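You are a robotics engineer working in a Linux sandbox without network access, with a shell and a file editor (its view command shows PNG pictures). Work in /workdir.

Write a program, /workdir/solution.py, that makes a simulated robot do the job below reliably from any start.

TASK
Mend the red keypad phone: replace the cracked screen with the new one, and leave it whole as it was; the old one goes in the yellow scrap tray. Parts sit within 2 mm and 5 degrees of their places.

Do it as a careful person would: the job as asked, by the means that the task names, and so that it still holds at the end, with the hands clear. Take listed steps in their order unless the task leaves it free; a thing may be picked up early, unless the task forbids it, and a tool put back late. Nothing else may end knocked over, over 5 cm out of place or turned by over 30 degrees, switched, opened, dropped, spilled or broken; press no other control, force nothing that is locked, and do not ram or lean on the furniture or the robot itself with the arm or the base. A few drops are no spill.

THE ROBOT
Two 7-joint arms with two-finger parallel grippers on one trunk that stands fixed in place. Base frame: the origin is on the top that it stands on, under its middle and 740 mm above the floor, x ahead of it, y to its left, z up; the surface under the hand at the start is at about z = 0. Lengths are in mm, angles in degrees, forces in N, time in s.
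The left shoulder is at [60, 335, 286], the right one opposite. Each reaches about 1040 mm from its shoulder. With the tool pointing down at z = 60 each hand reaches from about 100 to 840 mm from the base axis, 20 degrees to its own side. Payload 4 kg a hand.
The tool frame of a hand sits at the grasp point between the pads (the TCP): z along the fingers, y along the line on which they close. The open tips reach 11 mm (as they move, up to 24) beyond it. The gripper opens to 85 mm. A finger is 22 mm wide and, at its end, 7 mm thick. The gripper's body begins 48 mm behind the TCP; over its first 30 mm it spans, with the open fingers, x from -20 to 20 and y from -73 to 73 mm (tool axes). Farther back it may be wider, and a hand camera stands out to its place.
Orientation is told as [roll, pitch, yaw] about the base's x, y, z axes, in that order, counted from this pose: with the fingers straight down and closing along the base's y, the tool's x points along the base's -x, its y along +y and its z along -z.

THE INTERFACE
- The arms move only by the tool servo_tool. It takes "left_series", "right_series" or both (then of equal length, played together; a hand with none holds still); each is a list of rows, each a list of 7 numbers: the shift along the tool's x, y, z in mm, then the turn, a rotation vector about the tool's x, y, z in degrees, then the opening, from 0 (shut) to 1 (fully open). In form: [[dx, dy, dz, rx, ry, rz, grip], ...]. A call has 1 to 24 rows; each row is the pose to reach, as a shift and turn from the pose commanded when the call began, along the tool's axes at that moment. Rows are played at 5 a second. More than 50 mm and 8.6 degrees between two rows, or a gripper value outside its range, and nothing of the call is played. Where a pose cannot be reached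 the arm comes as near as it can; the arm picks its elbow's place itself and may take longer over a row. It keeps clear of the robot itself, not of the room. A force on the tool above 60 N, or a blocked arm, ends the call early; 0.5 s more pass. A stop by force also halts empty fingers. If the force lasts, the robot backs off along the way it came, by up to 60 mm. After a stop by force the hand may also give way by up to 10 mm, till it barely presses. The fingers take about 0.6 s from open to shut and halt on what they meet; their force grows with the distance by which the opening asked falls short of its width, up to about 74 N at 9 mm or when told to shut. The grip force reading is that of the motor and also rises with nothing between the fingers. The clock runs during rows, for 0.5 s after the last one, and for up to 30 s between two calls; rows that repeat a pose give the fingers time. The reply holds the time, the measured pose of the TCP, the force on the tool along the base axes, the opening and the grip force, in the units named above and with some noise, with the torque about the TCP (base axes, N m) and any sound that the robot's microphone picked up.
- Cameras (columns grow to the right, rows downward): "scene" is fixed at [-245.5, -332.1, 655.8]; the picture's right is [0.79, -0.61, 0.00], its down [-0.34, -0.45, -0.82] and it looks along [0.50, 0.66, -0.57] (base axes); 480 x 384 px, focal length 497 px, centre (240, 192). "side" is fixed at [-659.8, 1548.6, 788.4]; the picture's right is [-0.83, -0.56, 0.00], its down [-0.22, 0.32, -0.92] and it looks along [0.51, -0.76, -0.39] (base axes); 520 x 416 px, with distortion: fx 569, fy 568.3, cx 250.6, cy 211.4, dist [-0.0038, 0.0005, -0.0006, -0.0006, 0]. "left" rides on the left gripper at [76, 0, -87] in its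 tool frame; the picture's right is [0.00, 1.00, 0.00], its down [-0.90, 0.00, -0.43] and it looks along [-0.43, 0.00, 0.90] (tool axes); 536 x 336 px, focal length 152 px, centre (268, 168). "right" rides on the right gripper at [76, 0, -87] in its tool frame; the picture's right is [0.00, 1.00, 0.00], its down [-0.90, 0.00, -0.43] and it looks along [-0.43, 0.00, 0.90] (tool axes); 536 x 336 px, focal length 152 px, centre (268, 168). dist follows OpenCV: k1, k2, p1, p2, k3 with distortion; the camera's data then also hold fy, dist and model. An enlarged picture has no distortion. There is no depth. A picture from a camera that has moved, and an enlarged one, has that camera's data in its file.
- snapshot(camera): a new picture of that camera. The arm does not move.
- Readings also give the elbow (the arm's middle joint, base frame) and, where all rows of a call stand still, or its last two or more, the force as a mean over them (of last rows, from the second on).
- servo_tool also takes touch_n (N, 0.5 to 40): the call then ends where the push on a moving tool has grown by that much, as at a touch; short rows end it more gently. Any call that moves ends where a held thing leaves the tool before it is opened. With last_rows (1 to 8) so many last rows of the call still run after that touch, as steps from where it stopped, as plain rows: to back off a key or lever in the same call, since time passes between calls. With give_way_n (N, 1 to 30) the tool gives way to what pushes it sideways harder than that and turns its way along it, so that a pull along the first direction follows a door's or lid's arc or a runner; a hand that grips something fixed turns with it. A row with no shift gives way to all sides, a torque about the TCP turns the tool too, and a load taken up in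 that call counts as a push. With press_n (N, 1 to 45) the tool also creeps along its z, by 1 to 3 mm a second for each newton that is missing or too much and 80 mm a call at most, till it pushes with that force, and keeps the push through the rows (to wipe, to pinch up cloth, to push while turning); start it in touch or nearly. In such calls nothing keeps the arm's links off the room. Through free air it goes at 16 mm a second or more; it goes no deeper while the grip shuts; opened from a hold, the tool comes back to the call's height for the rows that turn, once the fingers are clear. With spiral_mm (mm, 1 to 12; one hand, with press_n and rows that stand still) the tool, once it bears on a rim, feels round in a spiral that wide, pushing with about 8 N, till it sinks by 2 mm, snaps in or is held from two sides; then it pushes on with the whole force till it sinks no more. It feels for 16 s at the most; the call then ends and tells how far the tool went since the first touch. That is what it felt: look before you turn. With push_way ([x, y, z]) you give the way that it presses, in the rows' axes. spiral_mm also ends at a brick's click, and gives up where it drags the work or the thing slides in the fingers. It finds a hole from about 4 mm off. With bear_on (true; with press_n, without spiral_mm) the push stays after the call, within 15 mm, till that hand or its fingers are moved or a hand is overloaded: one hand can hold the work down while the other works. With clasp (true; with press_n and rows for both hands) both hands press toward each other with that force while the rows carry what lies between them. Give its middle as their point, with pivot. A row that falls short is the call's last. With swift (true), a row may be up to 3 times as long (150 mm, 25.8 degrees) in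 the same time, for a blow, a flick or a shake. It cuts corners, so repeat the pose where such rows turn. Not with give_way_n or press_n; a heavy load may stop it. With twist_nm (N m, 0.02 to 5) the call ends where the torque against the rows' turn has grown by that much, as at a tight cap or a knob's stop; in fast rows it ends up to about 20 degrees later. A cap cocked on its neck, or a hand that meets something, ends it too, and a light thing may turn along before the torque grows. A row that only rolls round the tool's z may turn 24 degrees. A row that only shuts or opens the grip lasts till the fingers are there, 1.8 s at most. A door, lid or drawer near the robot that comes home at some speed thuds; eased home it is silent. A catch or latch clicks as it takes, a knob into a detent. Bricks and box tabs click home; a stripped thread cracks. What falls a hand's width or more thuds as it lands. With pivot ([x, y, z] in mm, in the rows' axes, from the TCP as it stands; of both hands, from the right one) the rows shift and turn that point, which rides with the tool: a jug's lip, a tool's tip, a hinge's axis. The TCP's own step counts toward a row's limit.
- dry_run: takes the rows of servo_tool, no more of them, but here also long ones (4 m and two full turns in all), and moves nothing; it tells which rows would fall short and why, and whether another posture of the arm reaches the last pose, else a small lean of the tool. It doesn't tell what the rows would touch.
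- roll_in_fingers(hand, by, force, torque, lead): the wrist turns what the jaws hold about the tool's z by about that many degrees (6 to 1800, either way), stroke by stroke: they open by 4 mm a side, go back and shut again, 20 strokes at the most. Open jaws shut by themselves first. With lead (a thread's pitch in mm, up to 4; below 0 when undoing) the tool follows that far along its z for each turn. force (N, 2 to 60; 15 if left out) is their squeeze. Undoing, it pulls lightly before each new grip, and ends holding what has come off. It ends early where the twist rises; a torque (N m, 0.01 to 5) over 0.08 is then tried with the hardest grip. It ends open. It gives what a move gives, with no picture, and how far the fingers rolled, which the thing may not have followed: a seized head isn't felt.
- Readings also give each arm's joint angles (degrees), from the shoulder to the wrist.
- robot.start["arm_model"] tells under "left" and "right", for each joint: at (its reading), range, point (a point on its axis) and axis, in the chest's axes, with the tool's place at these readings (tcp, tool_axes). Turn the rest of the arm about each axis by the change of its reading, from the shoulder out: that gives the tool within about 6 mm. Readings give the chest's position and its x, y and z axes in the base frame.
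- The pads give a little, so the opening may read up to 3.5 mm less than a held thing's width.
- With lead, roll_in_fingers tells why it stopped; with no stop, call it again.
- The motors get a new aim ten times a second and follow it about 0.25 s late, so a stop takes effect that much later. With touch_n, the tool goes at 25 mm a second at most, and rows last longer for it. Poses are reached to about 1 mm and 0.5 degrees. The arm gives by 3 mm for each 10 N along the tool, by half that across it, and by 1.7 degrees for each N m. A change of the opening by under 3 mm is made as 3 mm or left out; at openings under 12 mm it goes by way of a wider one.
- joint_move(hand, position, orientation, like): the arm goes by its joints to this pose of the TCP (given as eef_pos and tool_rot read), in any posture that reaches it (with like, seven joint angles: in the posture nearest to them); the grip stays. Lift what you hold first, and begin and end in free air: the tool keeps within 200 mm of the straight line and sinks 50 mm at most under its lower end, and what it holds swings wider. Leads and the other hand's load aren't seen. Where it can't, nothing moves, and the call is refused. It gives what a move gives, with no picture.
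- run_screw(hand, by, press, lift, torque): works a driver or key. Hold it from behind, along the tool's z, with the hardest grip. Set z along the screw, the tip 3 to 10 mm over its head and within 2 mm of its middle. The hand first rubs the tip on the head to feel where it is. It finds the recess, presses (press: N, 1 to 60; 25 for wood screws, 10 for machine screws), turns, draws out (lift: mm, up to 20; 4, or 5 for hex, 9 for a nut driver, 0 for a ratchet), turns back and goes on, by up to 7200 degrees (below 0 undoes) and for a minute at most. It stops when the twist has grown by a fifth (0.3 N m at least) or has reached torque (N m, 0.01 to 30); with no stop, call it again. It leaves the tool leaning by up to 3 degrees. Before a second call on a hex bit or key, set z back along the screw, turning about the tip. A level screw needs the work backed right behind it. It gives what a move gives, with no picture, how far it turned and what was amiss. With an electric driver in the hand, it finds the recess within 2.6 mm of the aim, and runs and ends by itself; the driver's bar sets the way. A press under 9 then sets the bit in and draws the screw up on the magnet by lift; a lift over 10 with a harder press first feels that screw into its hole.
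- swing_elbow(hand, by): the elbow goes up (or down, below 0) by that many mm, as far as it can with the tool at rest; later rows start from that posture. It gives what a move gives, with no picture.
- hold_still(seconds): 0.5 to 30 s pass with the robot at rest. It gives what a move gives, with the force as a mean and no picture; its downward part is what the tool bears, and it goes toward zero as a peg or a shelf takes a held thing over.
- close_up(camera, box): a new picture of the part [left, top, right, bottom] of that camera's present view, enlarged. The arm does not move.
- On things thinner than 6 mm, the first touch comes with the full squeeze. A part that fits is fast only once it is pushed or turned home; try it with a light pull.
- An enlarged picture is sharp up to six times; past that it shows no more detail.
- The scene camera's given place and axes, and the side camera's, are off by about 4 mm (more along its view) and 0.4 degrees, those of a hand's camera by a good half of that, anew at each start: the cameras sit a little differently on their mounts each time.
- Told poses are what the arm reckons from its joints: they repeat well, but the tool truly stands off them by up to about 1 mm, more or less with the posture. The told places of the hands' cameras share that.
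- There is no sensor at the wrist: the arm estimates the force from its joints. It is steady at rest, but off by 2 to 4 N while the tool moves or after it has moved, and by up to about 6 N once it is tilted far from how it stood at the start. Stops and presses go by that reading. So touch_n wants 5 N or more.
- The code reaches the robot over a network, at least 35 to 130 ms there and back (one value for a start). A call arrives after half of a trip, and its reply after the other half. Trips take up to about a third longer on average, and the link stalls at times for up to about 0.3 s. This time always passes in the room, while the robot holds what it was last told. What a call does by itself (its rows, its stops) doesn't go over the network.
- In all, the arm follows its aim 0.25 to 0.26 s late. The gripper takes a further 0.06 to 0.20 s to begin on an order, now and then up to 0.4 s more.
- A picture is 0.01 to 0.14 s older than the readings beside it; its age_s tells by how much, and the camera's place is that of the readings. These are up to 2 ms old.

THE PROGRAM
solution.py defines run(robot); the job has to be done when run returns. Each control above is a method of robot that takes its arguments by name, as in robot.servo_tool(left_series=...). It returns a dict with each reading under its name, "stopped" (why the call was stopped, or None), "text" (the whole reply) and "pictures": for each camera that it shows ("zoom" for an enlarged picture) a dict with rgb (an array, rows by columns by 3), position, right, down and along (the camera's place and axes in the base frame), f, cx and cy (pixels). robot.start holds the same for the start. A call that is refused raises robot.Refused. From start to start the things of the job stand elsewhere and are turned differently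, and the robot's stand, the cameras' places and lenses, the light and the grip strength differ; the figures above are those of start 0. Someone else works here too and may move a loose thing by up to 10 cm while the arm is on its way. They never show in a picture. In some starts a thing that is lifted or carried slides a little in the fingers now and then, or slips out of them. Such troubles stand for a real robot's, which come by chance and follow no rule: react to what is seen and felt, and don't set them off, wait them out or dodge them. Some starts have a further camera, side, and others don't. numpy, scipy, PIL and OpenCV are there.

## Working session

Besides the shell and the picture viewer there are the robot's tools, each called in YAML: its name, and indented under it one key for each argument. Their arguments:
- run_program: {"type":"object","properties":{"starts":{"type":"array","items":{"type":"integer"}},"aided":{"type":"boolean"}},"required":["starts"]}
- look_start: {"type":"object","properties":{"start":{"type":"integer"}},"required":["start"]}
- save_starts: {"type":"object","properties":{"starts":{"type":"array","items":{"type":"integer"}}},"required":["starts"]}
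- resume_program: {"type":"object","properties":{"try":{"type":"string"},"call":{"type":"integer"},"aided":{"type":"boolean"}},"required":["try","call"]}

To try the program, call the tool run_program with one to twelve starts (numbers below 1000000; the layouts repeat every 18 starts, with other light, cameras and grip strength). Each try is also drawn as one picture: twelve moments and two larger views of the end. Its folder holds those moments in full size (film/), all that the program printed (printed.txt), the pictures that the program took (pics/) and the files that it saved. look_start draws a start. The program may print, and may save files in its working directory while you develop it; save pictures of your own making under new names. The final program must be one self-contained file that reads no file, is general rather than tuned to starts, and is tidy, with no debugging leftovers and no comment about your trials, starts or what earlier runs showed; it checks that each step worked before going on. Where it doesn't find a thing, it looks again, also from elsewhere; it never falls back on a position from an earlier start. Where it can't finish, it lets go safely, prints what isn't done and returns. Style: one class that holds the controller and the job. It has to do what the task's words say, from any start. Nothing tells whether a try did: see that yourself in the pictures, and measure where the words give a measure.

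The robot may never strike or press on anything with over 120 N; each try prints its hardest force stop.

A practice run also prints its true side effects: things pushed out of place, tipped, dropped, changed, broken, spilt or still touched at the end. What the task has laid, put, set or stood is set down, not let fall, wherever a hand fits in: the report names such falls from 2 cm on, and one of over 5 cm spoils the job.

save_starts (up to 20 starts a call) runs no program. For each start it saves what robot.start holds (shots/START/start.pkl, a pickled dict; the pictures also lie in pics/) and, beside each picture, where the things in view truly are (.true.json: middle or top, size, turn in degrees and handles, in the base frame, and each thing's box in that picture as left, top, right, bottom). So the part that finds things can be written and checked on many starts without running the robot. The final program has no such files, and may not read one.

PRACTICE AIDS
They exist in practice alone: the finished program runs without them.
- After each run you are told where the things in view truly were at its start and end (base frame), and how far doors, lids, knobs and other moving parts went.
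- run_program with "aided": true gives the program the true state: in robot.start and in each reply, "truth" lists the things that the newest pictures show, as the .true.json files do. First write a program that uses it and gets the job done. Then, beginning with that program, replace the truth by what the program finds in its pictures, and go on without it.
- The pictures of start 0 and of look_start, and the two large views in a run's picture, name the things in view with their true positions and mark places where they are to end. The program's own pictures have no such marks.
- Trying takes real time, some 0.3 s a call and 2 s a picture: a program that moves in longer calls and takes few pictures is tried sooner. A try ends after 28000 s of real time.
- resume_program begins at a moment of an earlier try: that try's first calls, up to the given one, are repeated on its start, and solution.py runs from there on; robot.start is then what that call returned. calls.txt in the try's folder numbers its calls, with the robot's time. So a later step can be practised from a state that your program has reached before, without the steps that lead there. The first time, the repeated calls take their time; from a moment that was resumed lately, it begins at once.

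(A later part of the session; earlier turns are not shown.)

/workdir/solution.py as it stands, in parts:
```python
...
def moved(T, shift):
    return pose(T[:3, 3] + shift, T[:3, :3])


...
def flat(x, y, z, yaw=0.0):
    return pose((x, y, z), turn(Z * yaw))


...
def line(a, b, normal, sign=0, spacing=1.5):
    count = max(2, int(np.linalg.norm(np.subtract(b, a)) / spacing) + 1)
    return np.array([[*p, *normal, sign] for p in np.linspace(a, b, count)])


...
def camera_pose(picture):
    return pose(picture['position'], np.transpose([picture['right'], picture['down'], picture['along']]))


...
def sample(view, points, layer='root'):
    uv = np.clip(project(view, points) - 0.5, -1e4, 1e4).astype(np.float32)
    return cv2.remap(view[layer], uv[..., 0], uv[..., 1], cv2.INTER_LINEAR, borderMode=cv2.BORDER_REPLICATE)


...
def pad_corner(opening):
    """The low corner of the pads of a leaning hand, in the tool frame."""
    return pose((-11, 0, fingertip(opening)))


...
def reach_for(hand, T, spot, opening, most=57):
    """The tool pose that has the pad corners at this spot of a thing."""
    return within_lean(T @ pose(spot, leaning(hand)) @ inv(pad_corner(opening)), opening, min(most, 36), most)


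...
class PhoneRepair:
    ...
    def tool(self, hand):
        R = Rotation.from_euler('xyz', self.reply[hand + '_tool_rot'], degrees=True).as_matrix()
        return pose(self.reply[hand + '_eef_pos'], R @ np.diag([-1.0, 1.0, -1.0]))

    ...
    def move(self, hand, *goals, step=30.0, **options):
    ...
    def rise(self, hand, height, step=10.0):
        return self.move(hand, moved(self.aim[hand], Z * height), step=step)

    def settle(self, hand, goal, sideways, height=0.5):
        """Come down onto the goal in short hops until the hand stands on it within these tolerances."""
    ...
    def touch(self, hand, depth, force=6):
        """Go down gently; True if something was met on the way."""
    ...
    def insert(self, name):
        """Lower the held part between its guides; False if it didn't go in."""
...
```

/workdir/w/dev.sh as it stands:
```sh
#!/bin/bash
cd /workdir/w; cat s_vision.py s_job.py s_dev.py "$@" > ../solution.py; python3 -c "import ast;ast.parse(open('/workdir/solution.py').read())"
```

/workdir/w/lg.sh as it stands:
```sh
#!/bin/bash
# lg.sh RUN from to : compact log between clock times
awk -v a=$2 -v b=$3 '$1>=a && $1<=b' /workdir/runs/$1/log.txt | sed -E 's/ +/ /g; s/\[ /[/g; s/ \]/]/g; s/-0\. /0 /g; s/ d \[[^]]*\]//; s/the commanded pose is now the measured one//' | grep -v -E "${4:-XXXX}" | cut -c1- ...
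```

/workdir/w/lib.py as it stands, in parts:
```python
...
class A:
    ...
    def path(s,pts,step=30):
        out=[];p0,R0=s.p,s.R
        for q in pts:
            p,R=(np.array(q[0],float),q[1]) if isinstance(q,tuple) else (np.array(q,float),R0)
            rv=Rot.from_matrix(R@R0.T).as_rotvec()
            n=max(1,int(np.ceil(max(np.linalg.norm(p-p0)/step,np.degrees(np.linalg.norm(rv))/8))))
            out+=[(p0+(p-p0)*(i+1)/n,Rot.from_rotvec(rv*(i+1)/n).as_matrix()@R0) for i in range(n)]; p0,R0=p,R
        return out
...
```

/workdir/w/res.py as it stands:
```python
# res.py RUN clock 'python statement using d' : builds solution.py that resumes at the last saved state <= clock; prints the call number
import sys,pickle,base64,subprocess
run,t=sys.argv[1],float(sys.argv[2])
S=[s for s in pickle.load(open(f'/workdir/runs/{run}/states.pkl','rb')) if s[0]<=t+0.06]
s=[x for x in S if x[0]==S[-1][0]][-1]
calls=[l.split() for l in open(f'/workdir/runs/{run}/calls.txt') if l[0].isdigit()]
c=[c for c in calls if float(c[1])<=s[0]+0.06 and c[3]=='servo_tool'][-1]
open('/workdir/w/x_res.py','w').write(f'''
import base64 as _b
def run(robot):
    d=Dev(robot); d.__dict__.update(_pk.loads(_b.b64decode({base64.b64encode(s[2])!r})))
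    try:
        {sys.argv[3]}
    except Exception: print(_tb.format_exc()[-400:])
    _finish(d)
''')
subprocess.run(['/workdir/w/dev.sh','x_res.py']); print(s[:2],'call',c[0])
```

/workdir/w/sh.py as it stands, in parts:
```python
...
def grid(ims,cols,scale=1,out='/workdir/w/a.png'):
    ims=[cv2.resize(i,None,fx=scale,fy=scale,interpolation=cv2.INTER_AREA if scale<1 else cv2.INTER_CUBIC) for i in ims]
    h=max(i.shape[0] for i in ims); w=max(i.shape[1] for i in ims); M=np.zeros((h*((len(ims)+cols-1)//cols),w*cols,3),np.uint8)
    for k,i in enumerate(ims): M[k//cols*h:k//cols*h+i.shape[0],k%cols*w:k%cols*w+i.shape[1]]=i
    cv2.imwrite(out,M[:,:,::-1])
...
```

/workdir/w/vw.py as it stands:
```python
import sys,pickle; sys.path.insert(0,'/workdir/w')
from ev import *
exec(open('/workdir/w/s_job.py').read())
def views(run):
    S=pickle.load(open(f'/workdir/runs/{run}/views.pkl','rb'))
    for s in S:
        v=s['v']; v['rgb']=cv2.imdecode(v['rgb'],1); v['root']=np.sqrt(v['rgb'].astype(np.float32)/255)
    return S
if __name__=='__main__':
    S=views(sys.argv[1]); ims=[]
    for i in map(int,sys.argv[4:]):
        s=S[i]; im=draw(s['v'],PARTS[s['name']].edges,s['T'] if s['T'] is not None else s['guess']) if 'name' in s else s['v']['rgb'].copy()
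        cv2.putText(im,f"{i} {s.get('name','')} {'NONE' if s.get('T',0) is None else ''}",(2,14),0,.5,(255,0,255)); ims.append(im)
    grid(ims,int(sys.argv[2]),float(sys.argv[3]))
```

run_program:
  starts: [1000,1001,1002,1003,1004,1005,1006,1007,1008,1009,1010,1011]

```text
start 1000: the program ran to its end; ended at 419 s after 322 calls; force stops 0; side effects: none; picture: runs/051_start1000/film.png
truly, at the start (base frame, mm): new screen middle [281.0, 300.0, 13.0], turned -78.0 degrees; red faceplate middle [175.0, 340.0, 19.0], turned -90.0 degrees; inner frame middle [175.0, 340.0, 24.0], turned -90.0 degrees; red battery cover middle [175.0, 340.0, 24.0], turned -90.0 degrees; yellow scrap tray top [80.0, 155.0, 4.0], turned -90.0 degrees; keypad phone leaflet middle [456.0, 223.0, 133.0], turned -85.0 degrees; screen rest middle [276.0, 299.0, 6.0], turned -78.0 degrees; ribbed rest middle [155.0, 540.0, 6.0], turned -90.0 degrees; yellow scrap tray middle [80.0, 155.0, 13.0], turned -90.0 degrees
truly, at the end (base frame, mm): new screen middle [175.0, 366.0, 18.0], turned -90.0 degrees; red faceplate middle [175.0, 340.0, 19.0], turned -90.0 degrees; inner frame middle [175.0, 340.0, 24.0], turned -90.0 degrees; red battery cover middle [175.0, 340.0, 24.0], turned -90.0 degrees; cracked screen middle [77.0, 157.0, 6.0], turned -55.0 degrees; yellow scrap tray top [80.0, 155.0, 4.0], turned -90.0 degrees; ribbed rest middle [155.0, 540.0, 6.0], turned -90.0 degrees; keypad phone leaflet middle [456.0, 223.0, 133.0], turned -85.0 degrees; yellow scrap tray middle [80.0, 155.0, 13.0], turned -90.0 degrees; screen rest middle [276.0, 299.0, 6.0], turned -78.0 degrees
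Done: the phone is whole with its new screen, and the cracked one is in the scrap tray.

start 1001: the program ran to its end; ended at 433 s after 348 calls; force stops 0; side effects: none; picture: runs/051_start1001/film.png
truly, at the start (base frame, mm): new screen middle [208.0, 155.0, 13.0], turned -71.0 degrees; red faceplate middle [175.0, 340.0, 19.0], turned -90.0 degrees; inner frame middle [175.0, 340.0, 24.0], turned -90.0 degrees; red battery cover middle [175.0, 340.0, 24.0], turned -90.0 degrees; yellow scrap tray top [80.0, 155.0, 4.0], turned -90.0 degrees; screen rest middle [204.0, 153.0, 6.0], turned -71.0 degrees; keypad phone leaflet middle [429.0, 310.0, 133.0], turned -92.0 degrees; ribbed rest middle [155.0, 540.0, 6.0], turned -90.0 degrees; yellow scrap tray middle [80.0, 155.0, 13.0], turned -90.0 degrees
truly, at the end (base frame, mm): new screen middle [175.0, 366.0, 18.0], turned -90.0 degrees; red faceplate middle [175.0, 340.0, 19.0], turned -90.0 degrees; inner frame middle [175.0, 340.0, 24.0], turned -90.0 degrees; red battery cover middle [175.0, 340.0, 24.0], turned -90.0 degrees; cracked screen middle [75.0, 157.0, 6.0], turned -55.0 degrees; yellow scrap tray top [80.0, 155.0, 4.0], turned -90.0 degrees; screen rest middle [204.0, 153.0, 6.0], turned -71.0 degrees; ribbed rest middle [155.0, 540.0, 6.0], turned -90.0 degrees; yellow scrap tray middle [80.0, 155.0, 13.0], turned -90.0 degrees; keypad phone leaflet middle [429.0, 310.0, 133.0], turned -92.0 degrees
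Done: the phone is whole with its new screen, and the cracked one is in the scrap tray.

start 1002: the program ran to its end; ended at 582 s after 527 calls; force stops 0; side effects: none; picture: runs/051_start1002/film.png
truly, at the start (base frame, mm): new screen middle [212.0, 149.0, 13.0], turned -101.0 degrees; red faceplate middle [175.0, 340.0, 19.0], turned -90.0 degrees; inner frame middle [175.0, 340.0, 24.0], turned -90.0 degrees; red battery cover middle [175.0, 340.0, 24.0], turned -90.0 degrees; yellow scrap tray top [80.0, 155.0, 4.0], turned -90.0 degrees; keypad phone leaflet middle [434.0, 349.0, 133.0], turned -84.0 degrees; screen rest middle [207.0, 150.0, 6.0], turned -101.0 degrees; ribbed rest middle [155.0, 540.0, 6.0], turned -90.0 degrees; yellow scrap tray middle [80.0, 155.0, 13.0], turned -90.0 degrees
truly, at the end (base frame, mm): new screen middle [175.0, 366.0, 18.0], turned -90.0 degrees; keypad battery middle [175.0, 321.0, 28.0], turned -90.0 degrees; red faceplate middle [175.0, 340.0, 19.0], turned -90.0 degrees; inner frame middle [175.0, 340.0, 24.0], turned -90.0 degrees; red battery cover middle [145.0, 336.0, 25.0], turned -80.0 degrees; cracked screen middle [74.0, 157.0, 6.0], turned -55.0 degrees; yellow scrap tray top [80.0, 155.0, 4.0], turned -90.0 degrees; screen rest middle [207.0, 150.0, 6.0], turned -101.0 degrees; ribbed rest middle [156.0, 539.0, 6.0], turned -90.0 degrees; yellow scrap tray middle [80.0, 155.0, 13.0], turned -90.0 degrees; keypad phone leaflet middle [434.0, 349.0, 133.0], turned -84.0 degrees
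Stopped: the left arm is blocked. Not done: fit the cover, draw the hand back.

start 1003: the program ran to its end; ended at 401 s after 321 calls; force stops 0; side effects: none; picture: runs/051_start1003/film.png
truly, at the start (base frame, mm): new screen middle [298.0, 236.0, 13.0], turned -61.0 degrees; red faceplate middle [175.0, 340.0, 19.0], turned -90.0 degrees; inner frame middle [175.0, 340.0, 24.0], turned -90.0 degrees; red battery cover middle [175.0, 340.0, 24.0], turned -90.0 degrees; yellow scrap tray top [80.0, 155.0, 4.0], turned -90.0 degrees; keypad phone leaflet middle [495.0, 235.0, 133.0], turned -87.0 degrees; screen rest middle [293.0, 234.0, 6.0], turned -61.0 degrees; yellow scrap tray middle [80.0, 155.0, 13.0], turned -90.0 degrees; ribbed rest middle [155.0, 540.0, 6.0], turned -90.0 degrees
truly, at the end (base frame, mm): new screen middle [175.0, 366.0, 18.0], turned -90.0 degrees; red faceplate middle [175.0, 340.0, 19.0], turned -90.0 degrees; inner frame middle [175.0, 340.0, 24.0], turned -90.0 degrees; red battery cover middle [175.0, 340.0, 24.0], turned -90.0 degrees; cracked screen middle [76.0, 157.0, 6.0], turned -55.0 degrees; yellow scrap tray top [80.0, 155.0, 4.0], turned -90.0 degrees; ribbed rest middle [156.0, 541.0, 6.0], turned -90.0 degrees; screen rest middle [293.0, 234.0, 6.0], turned -61.0 degrees; yellow scrap tray middle [80.0, 155.0, 13.0], turned -90.0 degrees; keypad phone leaflet middle [495.0, 235.0, 133.0], turned -87.0 degrees
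Done: the phone is whole with its new screen, and the cracked one is in the scrap tray.

start 1004: the program ran to its end; ended at 450 s after 360 calls; force stops 0; side effects: none; picture: runs/051_start1004/film.png
truly, at the start (base frame, mm): new screen middle [256.0, 141.0, 13.0], turned -83.0 degrees; red faceplate middle [175.0, 340.0, 19.0], turned -90.0 degrees; inner frame middle [175.0, 340.0, 24.0], turned -90.0 degrees; red battery cover middle [175.0, 340.0, 24.0], turned -90.0 degrees; yellow scrap tray top [80.0, 155.0, 4.0], turned -90.0 degrees; keypad phone leaflet middle [448.0, 399.0, 133.0], turned -82.0 degrees; screen rest middle [251.0, 140.0, 6.0], turned -83.0 degrees; ribbed rest middle [155.0, 540.0, 6.0], turned -90.0 degrees; yellow scrap tray middle [80.0, 155.0, 13.0], turned -90.0 degrees
truly, at the end (base frame, mm): new screen middle [175.0, 366.0, 18.0], turned -90.0 degrees; red faceplate middle [175.0, 340.0, 19.0], turned -90.0 degrees; inner frame middle [175.0, 340.0, 24.0], turned -90.0 degrees; red battery cover middle [175.0, 340.0, 24.0], turned -90.0 degrees; cracked screen middle [78.0, 157.0, 6.0], turned -55.0 degrees; yellow scrap tray top [80.0, 155.0, 4.0], turned -90.0 degrees; screen rest middle [251.0, 140.0, 6.0], turned -83.0 degrees; ribbed rest middle [156.0, 540.0, 6.0], turned -90.0 degrees; yellow scrap tray middle [80.0, 155.0, 13.0], turned -90.0 degrees; keypad phone leaflet middle [448.0, 399.0, 133.0], turned -82.0 degrees
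Done: the phone is whole with its new screen, and the cracked one is in the scrap tray.

start 1005: the program ran to its end; ended at 377 s after 299 calls; force stops 0; side effects: none; picture: runs/051_start1005/film.png
truly, at the start (base frame, mm): new screen middle [215.0, 205.0, 13.0], turned -92.0 degrees; red faceplate middle [175.0, 340.0, 19.0], turned -90.0 degrees; inner frame middle [175.0, 340.0, 24.0], turned -90.0 degrees; red battery cover middle [175.0, 340.0, 24.0], turned -90.0 degrees; yellow scrap tray top [80.0, 155.0, 4.0], turned -90.0 degrees; keypad phone leaflet middle [463.0, 235.0, 133.0], turned -84.0 degrees; screen rest middle [210.0, 205.0, 6.0], turned -92.0 degrees; yellow scrap tray middle [80.0, 155.0, 13.0], turned -90.0 degrees; ribbed rest middle [155.0, 540.0, 6.0], turned -90.0 degrees
truly, at the end (base frame, mm): new screen middle [175.0, 366.0, 18.0], turned -90.0 degrees; inner frame middle [175.0, 340.0, 24.0], turned -90.0 degrees; red battery cover middle [175.0, 340.0, 24.0], turned -90.0 degrees; cracked screen middle [76.0, 158.0, 6.0], turned -55.0 degrees; yellow scrap tray top [80.0, 155.0, 4.0], turned -90.0 degrees; ribbed rest middle [155.0, 539.0, 6.0], turned -90.0 degrees; screen rest middle [210.0, 205.0, 6.0], turned -92.0 degrees; yellow scrap tray middle [80.0, 155.0, 13.0], turned -90.0 degrees; keypad phone leaflet middle [463.0, 235.0, 133.0], turned -84.0 degrees
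Done: the phone is whole with its new screen, and the cracked one is in the scrap tray.

start 1006: the program ran to its end; ended at 391 s after 310 calls; force stops 0; side effects: none; picture: runs/051_start1006/film.png
truly, at the start (base frame, mm): new screen middle [232.0, 142.0, 13.0], turned -96.0 degrees; red faceplate middle [175.0, 340.0, 19.0], turned -90.0 degrees; inner frame middle [175.0, 340.0, 24.0], turned -90.0 degrees; red battery cover middle [175.0, 340.0, 24.0], turned -90.0 degrees; yellow scrap tray top [80.0, 155.0, 4.0], turned -90.0 degrees; keypad phone leaflet middle [469.0, 278.0, 133.0], turned -97.0 degrees; screen rest middle [227.0, 143.0, 6.0], turned -96.0 degrees; ribbed rest middle [155.0, 540.0, 6.0], turned -90.0 degrees
truly, at the end (base frame, mm): new screen middle [175.0, 366.0, 18.0], turned -90.0 degrees; red faceplate middle [175.0, 340.0, 19.0], turned -90.0 degrees; inner frame middle [175.0, 340.0, 24.0], turned -90.0 degrees; red battery cover middle [175.0, 340.0, 24.0], turned -90.0 degrees; cracked screen middle [75.0, 158.0, 6.0], turned -55.0 degrees; yellow scrap tray top [80.0, 155.0, 4.0], turned -90.0 degrees; screen rest middle [227.0, 143.0, 6.0], turned -96.0 degrees; ribbed rest middle [155.0, 539.0, 6.0], turned -90.0 degrees; yellow scrap tray middle [80.0, 155.0, 13.0], turned -90.0 degrees; keypad phone leaflet middle [469.0, 278.0, 133.0], turned -97.0 degrees
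Done: the phone is whole with its new screen, and the cracked one is in the scrap tray.

start 1007: the program ran to its end; ended at 388 s after 303 calls; force stops 0; side effects: none; picture: runs/051_start1007/film.png
truly, at the start (base frame, mm): new screen middle [266.0, 262.0, 13.0], turned -91.0 degrees; inner frame middle [175.0, 340.0, 24.0], turned -90.0 degrees; red battery cover middle [175.0, 340.0, 24.0], turned -90.0 degrees; yellow scrap tray top [80.0, 155.0, 4.0], turned -90.0 degrees; keypad phone leaflet middle [423.0, 312.0, 133.0], turned -92.0 degrees; screen rest middle [261.0, 262.0, 6.0], turned -91.0 degrees; ribbed rest middle [155.0, 540.0, 6.0], turned -90.0 degrees; yellow scrap tray middle [80.0, 155.0, 13.0], turned -90.0 degrees
truly, at the end (base frame, mm): new screen middle [175.0, 366.0, 18.0], turned -90.0 degrees; inner frame middle [175.0, 340.0, 24.0], turned -90.0 degrees; red battery cover middle [175.0, 340.0, 24.0], turned -90.0 degrees; cracked screen middle [74.0, 157.0, 6.0], turned -55.0 degrees; yellow scrap tray top [80.0, 155.0, 4.0], turned -90.0 degrees; ribbed rest middle [156.0, 539.0, 6.0], turned -90.0 degrees; screen rest middle [261.0, 262.0, 6.0], turned -91.0 degrees; yellow scrap tray middle [80.0, 155.0, 13.0], turned -90.0 degrees; keypad phone leaflet middle [423.0, 312.0, 133.0], turned -92.0 degrees
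Done: the phone is whole with its new screen, and the cracked one is in the scrap tray.

start 1008: the program ran to its end; ended at 400 s after 314 calls; force stops 0; side effects: none; picture: runs/051_start1008/film.png
truly, at the start (base frame, mm): new screen middle [214.0, 168.0, 13.0], turned -98.0 degrees; red faceplate middle [175.0, 340.0, 19.0], turned -90.0 degrees; inner frame middle [175.0, 340.0, 24.0], turned -90.0 degrees; red battery cover middle [175.0, 340.0, 24.0], turned -90.0 degrees; yellow scrap tray top [80.0, 155.0, 4.0], turned -90.0 degrees; keypad phone leaflet middle [441.0, 221.0, 133.0], turned -83.0 degrees; screen rest middle [209.0, 169.0, 6.0], turned -98.0 degrees; ribbed rest middle [155.0, 540.0, 6.0], turned -90.0 degrees; yellow scrap tray middle [80.0, 155.0, 13.0], turned -90.0 degrees
truly, at the end (base frame, mm): new screen middle [175.0, 366.0, 18.0], turned -90.0 degrees; red faceplate middle [175.0, 340.0, 19.0], turned -90.0 degrees; inner frame middle [175.0, 340.0, 24.0], turned -90.0 degrees; red battery cover middle [175.0, 340.0, 24.0], turned -90.0 degrees; cracked screen middle [77.0, 157.0, 6.0], turned -55.0 degrees; yellow scrap tray top [80.0, 155.0, 4.0], turned -90.0 degrees; screen rest middle [209.0, 169.0, 6.0], turned -98.0 degrees; ribbed rest middle [155.0, 539.0, 6.0], turned -90.0 degrees; keypad phone leaflet middle [441.0, 221.0, 133.0], turned -83.0 degrees; yellow scrap tray middle [80.0, 155.0, 13.0], turned -90.0 degrees
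Done: the phone is whole with its new screen, and the cracked one is in the scrap tray.

start 1009: the program ran to its end; ended at 467 s after 382 calls; force stops 0; side effects: none; picture: runs/051_start1009/film.png
truly, at the start (base frame, mm): new screen middle [310.0, 284.0, 13.0], turned -96.0 degrees; red faceplate middle [175.0, 340.0, 19.0], turned -90.0 degrees; inner frame middle [175.0, 340.0, 24.0], turned -90.0 degrees; red battery cover middle [175.0, 340.0, 24.0], turned -90.0 degrees; yellow scrap tray top [80.0, 155.0, 4.0], turned -90.0 degrees; keypad phone leaflet middle [486.0, 246.0, 133.0], turned -83.0 degrees; screen rest middle [305.0, 284.0, 6.0], turned -96.0 degrees; ribbed rest middle [155.0, 540.0, 6.0], turned -90.0 degrees; yellow scrap tray middle [80.0, 155.0, 13.0], turned -90.0 degrees
truly, at the end (base frame, mm): new screen middle [175.0, 366.0, 18.0], turned -90.0 degrees; red faceplate middle [175.0, 340.0, 19.0], turned -90.0 degrees; inner frame middle [175.0, 340.0, 24.0], turned -90.0 degrees; red battery cover middle [175.0, 340.0, 24.0], turned -90.0 degrees; cracked screen middle [76.0, 159.0, 6.0], turned -55.0 degrees; yellow scrap tray top [80.0, 155.0, 4.0], turned -90.0 degrees; ribbed rest middle [155.0, 540.0, 6.0], turned -90.0 degrees; yellow scrap tray middle [80.0, 155.0, 13.0], turned -90.0 degrees; screen rest middle [305.0, 284.0, 6.0], turned -96.0 degrees; keypad phone leaflet middle [486.0, 246.0, 133.0], turned -83.0 degrees
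Done: the phone is whole with its new screen, and the cracked one is in the scrap tray.

start 1010: the program ran to its end; ended at 446 s after 372 calls; force stops 0; side effects: none; picture: runs/051_start1010/film.png
truly, at the start (base frame, mm): new screen middle [213.0, 168.0, 13.0], turned -90.0 degrees; red faceplate middle [175.0, 340.0, 19.0], turned -90.0 degrees; inner frame middle [175.0, 340.0, 24.0], turned -90.0 degrees; red battery cover middle [175.0, 340.0, 24.0], turned -90.0 degrees; yellow scrap tray top [80.0, 155.0, 4.0], turned -90.0 degrees; keypad phone leaflet middle [472.0, 265.0, 133.0], turned -95.0 degrees; screen rest middle [208.0, 168.0, 6.0], turned -90.0 degrees; yellow scrap tray middle [80.0, 155.0, 13.0], turned -90.0 degrees; ribbed rest middle [155.0, 540.0, 6.0], turned -90.0 degrees
truly, at the end (base frame, mm): new screen middle [175.0, 366.0, 18.0], turned -90.0 degrees; red faceplate middle [175.0, 340.0, 19.0], turned -90.0 degrees; inner frame middle [175.0, 340.0, 24.0], turned -90.0 degrees; red battery cover middle [175.0, 340.0, 24.0], turned -90.0 degrees; cracked screen middle [73.0, 157.0, 6.0], turned -55.0 degrees; yellow scrap tray top [80.0, 155.0, 4.0], turned -90.0 degrees; screen rest middle [208.0, 168.0, 6.0], turned -90.0 degrees; ribbed rest middle [154.0, 539.0, 6.0], turned -90.0 degrees; yellow scrap tray middle [80.0, 155.0, 13.0], turned -90.0 degrees; keypad phone leaflet middle [472.0, 265.0, 133.0], turned -95.0 degrees
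Done: the phone is whole with its new screen, and the cracked one is in the scrap tray.

start 1011: the program ran to its end; ended at 424 s after 316 calls; force stops 0; side effects: none; picture: runs/051_start1011/film.png
truly, at the start (base frame, mm): new screen middle [268.0, 199.0, 13.0], turned -69.0 degrees; red faceplate middle [175.0, 340.0, 19.0], turned -90.0 degrees; inner frame middle [175.0, 340.0, 24.0], turned -90.0 degrees; red battery cover middle [175.0, 340.0, 24.0], turned -90.0 degrees; yellow scrap tray top [80.0, 155.0, 4.0], turned -90.0 degrees; keypad phone leaflet middle [479.0, 214.0, 133.0], turned -93.0 degrees; screen rest middle [263.0, 197.0, 6.0], turned -69.0 degrees; ribbed rest middle [155.0, 540.0, 6.0], turned -90.0 degrees; yellow scrap tray middle [80.0, 155.0, 13.0], turned -90.0 degrees
truly, at the end (base frame, mm): new screen middle [175.0, 366.0, 18.0], turned -90.0 degrees; red faceplate middle [175.0, 340.0, 19.0], turned -90.0 degrees; inner frame middle [175.0, 340.0, 24.0], turned -90.0 degrees; red battery cover middle [175.0, 340.0, 24.0], turned -90.0 degrees; cracked screen middle [74.0, 158.0, 6.0], turned -55.0 degrees; yellow scrap tray top [80.0, 155.0, 4.0], turned -90.0 degrees; screen rest middle [263.0, 197.0, 6.0], turned -69.0 degrees; ribbed rest middle [155.0, 539.0, 6.0], turned -90.0 degrees; yellow scrap tray middle [80.0, 155.0, 13.0], turned -90.0 degrees; keypad phone leaflet middle [479.0, 214.0, 133.0], turned -93.0 degrees
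Done: the phone is whole with its new screen, and the cracked one is in the scrap tray.
```

View /workdir/runs/051_start1002/film.png

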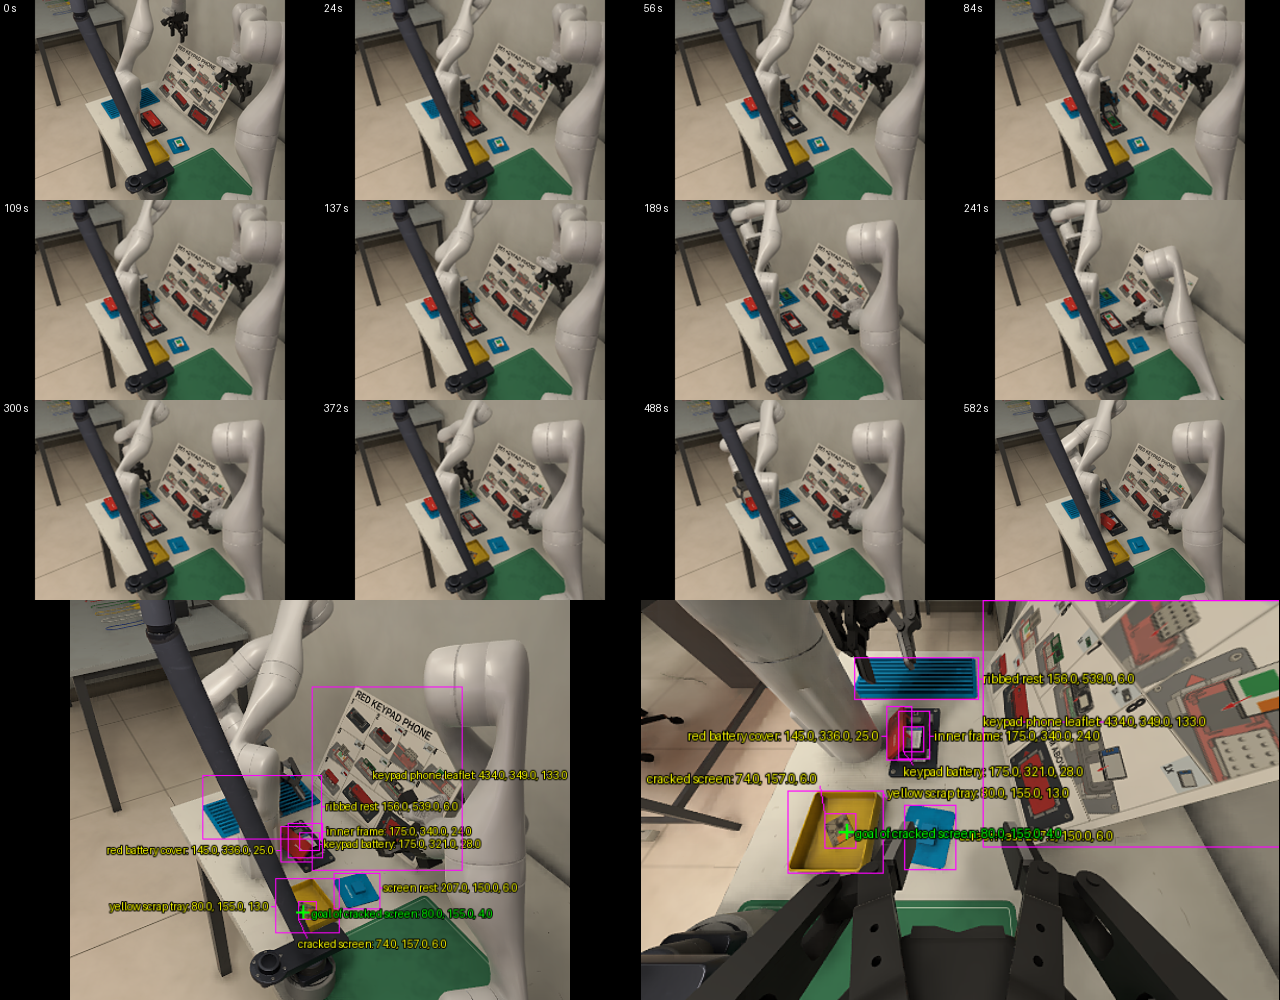

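```bash
cd /workdir/runs/051_start1002; ls; ls pics | wc -l; head -3 calls.txt | cut -c1-200; grep -n -i -E "held thing|blocked|reach" calls.txt | cut -c1-170 | head -30; cd ../../w; ./dev.sh
```

```text
calls.txt
film
film.png
pics
printed.txt
solution.py
218
1 1.2 s servo_tool
2 1.2 s close_up
3 2.5 s servo_tool
```

run_program:
  starts: [1002]
  aided: true

```text
start 1002: the program ran to its end; ended at 426 s after 338 calls; force stops 0; side effects: none; picture: runs/052_start1002/film.png
truly, at the start (base frame, mm): new screen middle [212.0, 149.0, 13.0], turned -101.0 degrees; red faceplate middle [175.0, 340.0, 19.0], turned -90.0 degrees; inner frame middle [175.0, 340.0, 24.0], turned -90.0 degrees; red battery cover middle [175.0, 340.0, 24.0], turned -90.0 degrees; yellow scrap tray top [80.0, 155.0, 4.0], turned -90.0 degrees; keypad phone leaflet middle [434.0, 349.0, 133.0], turned -84.0 degrees; screen rest middle [207.0, 150.0, 6.0], turned -101.0 degrees; ribbed rest middle [155.0, 540.0, 6.0], turned -90.0 degrees; yellow scrap tray middle [80.0, 155.0, 13.0], turned -90.0 degrees
truly, at the end (base frame, mm): key mat middle [175.0, 315.0, 19.0], turned -90.0 degrees; new screen middle [175.0, 366.0, 18.0], turned -90.0 degrees; backing plate middle [226.0, 575.0, 12.0], turned -98.0 degrees; keypad battery middle [116.0, 530.0, 23.0], turned -90.0 degrees; red faceplate middle [175.0, 340.0, 19.0], turned -90.0 degrees; keypad board middle [260.0, 554.0, 12.0], turned -98.0 degrees; inner frame middle [116.0, 550.0, 18.0], turned -90.0 degrees; red battery cover middle [48.0, 554.0, 19.0], turned -91.0 degrees; cracked screen middle [75.0, 158.0, 6.0], turned -55.0 degrees; yellow scrap tray top [80.0, 155.0, 4.0], turned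 -90.0 degrees; ribbed rest middle [155.0, 540.0, 6.0], turned -90.0 degrees; screen rest middle [207.0, 150.0, 6.0], turned -101.0 degrees; yellow scrap tray middle [80.0, 155.0, 13.0], turned -90.0 degrees; keypad phone leaflet middle [434.0, 349.0, 133.0], turned -84.0 degrees
Stopped: the plate could not be picked up. Not done: fit the plate, fit the board, fit the frame, fit the cover, draw the hand back.
425.7 R3p F !the held thing left th drag F !the held thing left th !the held thing left th drag F !the held thing left th !the held thing left th drag F drag F drag F
```

```bash
cd /workdir/runs/051_start1002; python3 - <<'E'
import cv2,glob,numpy as np,json
f=sorted(glob.glob('pics/*.png'))[-32:]
ims=[cv2.resize(cv2.imread(x),(300,188)) for x in f]
for i,im in enumerate(ims): cv2.putText(im,f[i].split('/')[-1][:8],(3,14),0,.5,(255,0,255))
while len(ims)%4: ims.append(np.zeros_like(ims[0]))
cv2.imwrite('/workdir/w/a.png',np.vstack([np.hstack(ims[i:i+4]) for i in range(0,len(ims),4)]))
E
```

```text
(no output)
```

View /workdir/w/a.png

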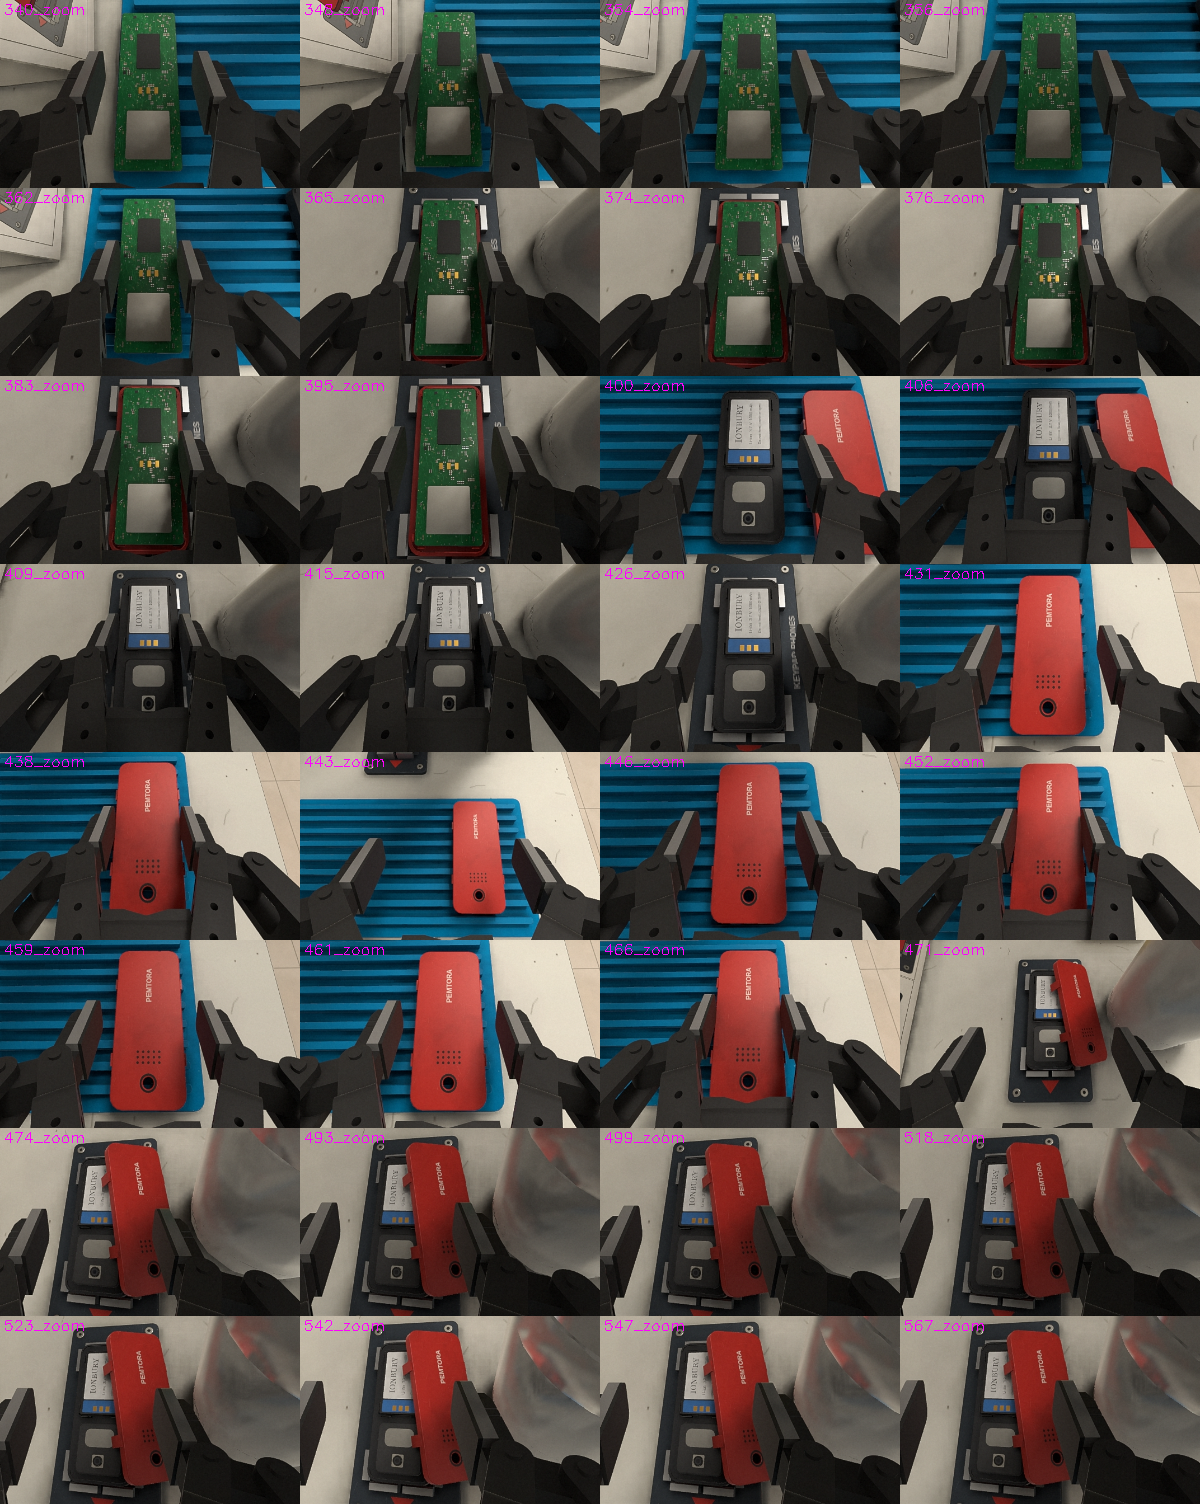

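```bash
cd /workdir/w; n=$(grep -m1 "install plate" ../runs/052_start1002/log.txt | awk '{print $1}'); ./lg.sh 052_start1002 $n 372 'choose_grip|reach_down True|> find|found' | sed 's/stopped in row.*held thing left the tool;/SLIP/' | head -56; grep -E "plate" ../runs/052_start1002/log.txt | grep measure | head -5 | sed -E 's/ +/ /g' | cut -c1-150
```

```text
 250.7 > install plate
 250.7 > pick left plate
 252.6 measure #47 plate [185.8 584.36 13.53] r[0. 0 -0.14] free 1.00 dz -0.7 true [186.0, 586.0, 12.0] -1.0 0 w 44.4
 252.6 > reach_down left plate .. 0
 254.1 settle [-0.13 0.13 0.15] [0 0.13 -0.01] 2s
 255.5 touch 5.0 False [0.3 0. -5.6] [0. 0. 0.]
 257.1 !! left SLIP  [] [185.4 596.6 36.7] goal [185.78 595.22 34.51]
 259.4 measure #48 plate [191.08 583.85 13.53] r[0. 0. -0.95] free 1.00 dz -0.9 true [191.0, 585.0, 12.0] -1.0 0 w 44.4
 260.3 measure #49 plate [191.14 583.8 13.52] r[0. 0 -0.88] free 1.00 dz -1.1 true [191.0, 585.0, 12.0] -1.0 0 w 44.4
 260.3 > reach_down left plate .. 0.25
 261.9 settle [-0.21 -0.51 -0.35] [0. 0.13 -0.17] 2s
 264.0 touch 8.3 True [0.6 0.3 -6.2] [0. 0.06 0.02]
 267.4 measure #50 plate [195.43 582.79 13.53] r[0. 0. -3.37] free 1.00 dz -1.2 true [195.0, 584.0, 12.0] -4.0 0 w 44.4
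 268.3 measure #51 plate [195.47 582.82 13.52] r[0. 0. -3.34] free 1.00 dz -0.9 true [195.0, 584.0, 12.0] -4.0 0 w 44.4
 268.3 > drag left plate
 273.1 touch 20.0 True [-0.2 0.9 -15.] [0. 0. 0.]
 278.3 measure #52 plate None free 0.14 dz 1.6 d None true [195.0, 584.0, 12.0] -4.0 0 w 44.4
 283.4 measure #54 plate [195.06 582.39 13.53] r[0. 0 -3.32] free 1.00 dz -0.7 true [195.0, 584.0, 12.0] -4.0 0 w 44.4
 283.4 > reach_down left plate .. 0.5
 284.9 settle [0.02 -0.18 -0.46] [-0.09 0.2 -0.11] 2s
 287.0 touch 8.8 True [-0.3 -0.1 -6.2] [0. 0.06 0.02]
 288.6 !! left SLIP  [] [195.1 594.6 36.6] goal [195.4 592.9 33.8]
 290.4 measure #55 plate [199.74 581.41 13.53] r[0. 0. -6.75] free 0.99 dz -1.0 true [200.0, 583.0, 12.0] -7.0 0 w 44.4
 291.3 measure #56 plate [199.83 581.11 13.53] r[0. 0 -6.69] free 0.99 dz -0.5 true [200.0, 583.0, 12.0] -7.0 0 w 44.4
 291.3 > reach_down left plate .. 0
 295.2 settle [-0.29 0.15 -0.26] [0.08 -0.2 0.12] 4s
 297.8 touch 7.8 True [0.5 -0.1 -6.4] [-0.18 0.22 -0.43]
 299.5 !! left SLIP  [] [199.8 593.5 36.4] goal [200.97 591.91 33.3]
 301.7 measure #57 plate [203.77 580.16 13.53] r[0. 0. -6.96] free 1.00 dz -1.0 true [204.0, 582.0, 12.0] -7.0 0 w 44.9
 302.6 measure #58 plate [203.98 580.19 13.53] r[0. 0 -6.94] free 0.96 dz -1.1 true [204.0, 582.0, 12.0] -7.0 0 w 44.9
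 302.6 > drag left plate
 307.3 touch 20.0 True [0.1 -0.2 -14.9] [0. 0. 0.]
 312.3 measure #59 plate None free 0.24 dz -0.6 d None true [204.0, 582.0, 12.0] -7.0 0 w 44.4
 317.4 measure #61 plate [203.79 580.11 13.53] r[0. 0 -6.94] free 0.99 dz -0.9 true [204.0, 582.0, 12.0] -7.0 0 w 44.9
 317.4 > reach_down left plate .. -0.2
 318.9 settle [0.1 0.36 -0.45] [0.22 0.17 0.11] 2s
 321.5 touch 8.2 True [-0.5 -0.3 -6.3] [-0.08 0.2 -0.03]
 323.1 !! left SLIP  [] [203.8 592.5 36.4] goal [205.14 590.98 33.2]
 325.3 measure #62 plate [207.32 577.97 13.52] r[0. 0. -10.22] free 0.99 dz -1.0 true [207.0, 579.0, 12.0] -11.0 0 w 44.0
 326.2 measure #63 plate [207.35 577.85 13.52] r[0. 0 -10.23] free 0.99 dz -1.2 true [207.0, 579.0, 12.0] -11.0 0 w 44.0
 326.2 > reach_down left plate .. 0.8
 327.8 settle [-0.27 -0.18 0.35] [-0.11 -0.05 0.21] 2s
 329.9 touch 9.4 True [-0.1 -0.1 -6.1] [-0.02 -0.13 0.05]
 331.5 !! left SLIP  [] [207.7 589.9 36.4] goal [208.9 588.2 34.7]
 333.8 measure #64 plate [210.43 576.82 13.52] r[0. 0. -12.33] free 1.00 dz -1.2 true [211.0, 578.0, 12.0] -13.0 0 w 44.0
 333.8 > drag left plate
 338.4 touch 20.0 True [-0.6 0.1 -14.3] [0. 0. 0.]
 343.4 measure #65 plate None free 0.08 dz -1.7 d None true [210.0, 578.0, 12.0] -13.0 0 w 44.4
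 348.8 measure #67 plate [210.03 576.05 13.53] r[0. 0. -12.27] free 1.00 dz -0.4 true [210.0, 578.0, 12.0] -13.0 0 w 44.4
 348.8 > reach_down left plate .. 0.3
 351.6 settle [0.27 -0.31 0.24] [-0.07 0.15 -0.08] 3s
 353.7 touch 8.4 True [-0.1 0.7 -6.] [-0.01 -0.06 -0.12]
 357.1 measure #68 plate [213.56 576.01 13.52] r[0. 0. -11.06] free 1.00 dz -1.2 true [214.0, 577.0, 12.0] -12.0 0 w 44.4
 357.1 > reach_down left plate .. 1.2
 358.6 settle [-0.24 -0.52 -0.05] [0.18 -0.1 -0.06] 2s
 360.6 touch 10.2 True [-0.1 0.2 -5.3] [-0.01 -0.06 -0.02]
 110.5 measure #21 plate [174.98 363.96 22.33] r[ 0. -0. 0.57] free 0.93 dz -0.4 d [ 0.17 0.17 -0. ] true [175.0, 366.0, 21.0] 0.0 0 w 44.9
 111.4 measure #22 plate [174.87 363.95 22.33] r[ 0. -0. 0.53] free 0.94 dz -0.0 d [-0.12 -0.01 0. ] true [175.0, 366.0, 21.0] 0.0 0 w 44.9
 112.3 measure #23 plate [174.89 363.98 22.33] r[ 0. -0. 0.55] free 0.94 dz -0.1 d [ 0.02 0.02 -0. ] true [175.0, 366.0, 21.0] 0.0 0 w 44.9
 121.1 measure #24 plate [174.95 364.53 30.22] r[0.1 0. 0.33] free 0.99 dz 0.4 d [0.18 0.22 0. ] true [175.0, 366.0, 29.0] 0.0 0 w 34.0
 130.6 measure #25 plate [185.67 584.15 13.53] r[ 0. 0. -0.09] free 1.00 dz -0.5 d [-0.07 -0.18 -0. ] true [186.0, 586.0, 12.0] -1.0 0 w 43.2
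```

```bash
cd /workdir/w; cat > t_rib.py <<'E'
import sys; sys.path.insert(0,'/workdir/w')
from vw import *
S=views('052_start1002')
ims=[]
for i in (53,60):
    v=S[i]['v']; x,y=np.meshgrid(np.arange(150,260,.25),np.arange(620,460,-.25))
    im=(sample(v,np.dstack([x,y,0*x+11]))**1.5*255).clip(0,255).astype(np.uint8).copy()
    for yy in range(465,620,15):
        r=int((620-yy)*4); cv2.line(im,(0,r),(25,r),(255,0,255)); cv2.putText(im,str(yy-540),(27,r+4),0,.4,(255,255,0))
    ims.append(im); print(v['position'])
grid(ims,2,1)
E
python3 t_rib.py; cat > x_t.py <<'E'

def trial(d):
    hand='left'; d.asked[hand]=43; d.rise(hand,20); out=[]
    for y in np.arange(519,560,2.5):
        level=reach_for(hand,flat(186,y,11),(0,0,0),43)
        d.move(hand,moved(level,Z*8)); d.settle(hand,moved(level,Z*3),0.4); d.touch(hand,9)
        c=d.tool(hand)@pad_corner(43); out.append('%.1f:%.1f'%(c[1,3]-540,c[2,3]))
        d.rise(hand,6)
    print(' '.join(out))
E
python3 res.py 052_start1002 250.7 "d.locate('left','plate'); trial(d)"; cat x_t.py >> ../solution.py
```

```text
[177.73 631.08 213.27]
[180.24 643.28 214.17]
(250.7, ('pick', 'left', 'plate')) call 180
```

View /workdir/w/a.png

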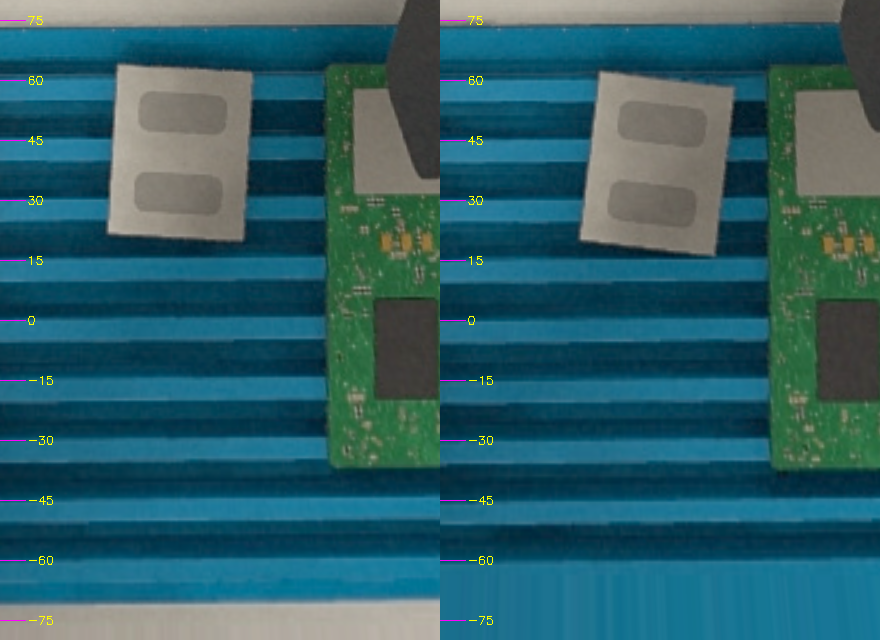

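resume_program:
  try: "052_start1002"
  call: 180
  aided: true

```text
start 1002: the program ran to its end; ended at 347 s after 88 calls; force stops 0; side effects: none; picture: runs/053_start1002/film.png
truly, at the start (base frame, mm): new screen middle [212.0, 149.0, 13.0], turned -101.0 degrees; red faceplate middle [175.0, 340.0, 19.0], turned -90.0 degrees; inner frame middle [175.0, 340.0, 24.0], turned -90.0 degrees; red battery cover middle [175.0, 340.0, 24.0], turned -90.0 degrees; yellow scrap tray top [80.0, 155.0, 4.0], turned -90.0 degrees; keypad phone leaflet middle [434.0, 349.0, 133.0], turned -84.0 degrees; screen rest middle [207.0, 150.0, 6.0], turned -101.0 degrees; ribbed rest middle [155.0, 540.0, 6.0], turned -90.0 degrees; yellow scrap tray middle [80.0, 155.0, 13.0], turned -90.0 degrees
truly, at the end (base frame, mm): key mat middle [175.0, 315.0, 19.0], turned -90.0 degrees; new screen middle [175.0, 366.0, 18.0], turned -90.0 degrees; backing plate middle [186.0, 585.0, 12.0], turned -91.0 degrees; keypad battery middle [116.0, 531.0, 23.0], turned -90.0 degrees; red faceplate middle [175.0, 340.0, 19.0], turned -90.0 degrees; keypad board middle [251.0, 556.0, 12.0], turned -90.0 degrees; inner frame middle [116.0, 550.0, 18.0], turned -90.0 degrees; red battery cover middle [48.0, 554.0, 19.0], turned -91.0 degrees; cracked screen middle [75.0, 158.0, 6.0], turned -55.0 degrees; yellow scrap tray top [80.0, 155.0, 4.0], turned -90.0 degrees; ribbed rest middle [155.0, 540.0, 6.0], turned -90.0 degrees; screen rest middle [207.0, 150.0, 6.0], turned -101.0 degrees; yellow scrap tray middle [80.0, 155.0, 13.0], turned -90.0 degrees; keypad phone leaflet middle [434.0, 349.0, 133.0], turned -84.0 degrees
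-21.1:10.6 -17.9:11.5 -15.8:11.6 -12.1:9.7 -11.0:7.6 -9.0:8.2 -6.3:10.5 -3.7:11.4 -0.6:11.5 2.0:10.3 4.5:7.4 6.0:8.1 9.0:10.8 11.7:11.5 13.9:11.2 16.8:11.2 20.0:7.2
346.7
```

```bash
cd /workdir/runs; grep -h "< \[" 052_start1002/log.txt | sed -E 's/ +/ /g' | head -4; for r in 048_* 049_*; do grep -A0 "> take_apart" -B2 $r/log.txt | grep "< \[" | sed -E 's/ +/ /g; s/\[ /[/g; s/r\[[^]]* ([-0-9.]+) ?\]/\1/g' | cut -d'<' -f2; done | head -24 | paste - - 
```

```text
 6.4 < [-0.06 1.36 0.6 ]
 29.2 < [174.98 337.8 32.93] r[0. 0. 0.37] [154. 537.34 11.93] r[0. 0. 0.]
 148.7 < [174.97 337.7 32.93] r[0. 0. 0.42] [154. 537.34 11.93] r[0. 0. 0.]
 157.1 < [-0.65 0.65 2.25]
 [175.21 340.5 31.73] 0.25 [154.8 541.08 10.73] 0.	 [175.69 339.43 31.83] 0.11 [154.92 539.92 10.83] 0.
 [175.06 339.72 31.83] 0.14 [155.5 539.8 10.83] 0.	 [175.26 340.29 32.03] 0.07 [155.3 541.5 11.03] 0.
 [174.69 340.34 31.83] 0.24 [154.88 539.88 10.83] 0.	 [174.8 339.5 32.13] 0.03 [155.02 539.97 11.13] -0.22
 [175.64 339.3 32.43] -0.22 [155.54 539.76 11.43] -0.32	 [175.5 339.91 32.03] -0.12 [155.22 540.72 11.03] 0.
 [174.51 340.88 31.93] 0.02 [154.08 539.04 10.93] 0.	 [175.45 339.8 31.63] -0.1 [156.04 536.46 10.63] 0.
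 [174.93 339.43 32.13] 0.09 [154.92 539.42 11.13] 0.	 [175.23 341.52 31.73] -0.03 [154.84 542.38 10.73] 0.
 [175.18 340.27 31.93] -0.28 [154.65 541.49 10.93] -0.42	 [175.31 340.42 31.83] 0.36 [156.46 541. 10.83] 0.
 [174.65 340.12 31.73] -0.08 [154.5 541.34 10.73] 0.	 [174.73 340.1 32.03] -0.17 [154. 541.46 11.03] 0.
 [175.58 340.16 32.03] -0.13 [154.96 540.04 11.03] 0.	 [174.92 339.53 32.43] 0.01 [155.04 540.26 11.43] 0.
 [175.19 338.76 32.63] -0.05 [156.34 538.76 11.63] 0.	 [175.42 339.8 31.93] 0.14 [154.54 540.42 10.93] 0.
 [175.43 340.31 31.93] -0.1 [155.52 540.54 10.93] -0.41	 [174.85 340.78 31.83] -0. [154.38 540.66 10.83] 0.
 [175.78 340.28 31.93] 0.04 [156.12 540.16 10.93] 0.	 [175.25 339.98 31.93] 0.14 [155.26 538.96 10.93] 0.
```

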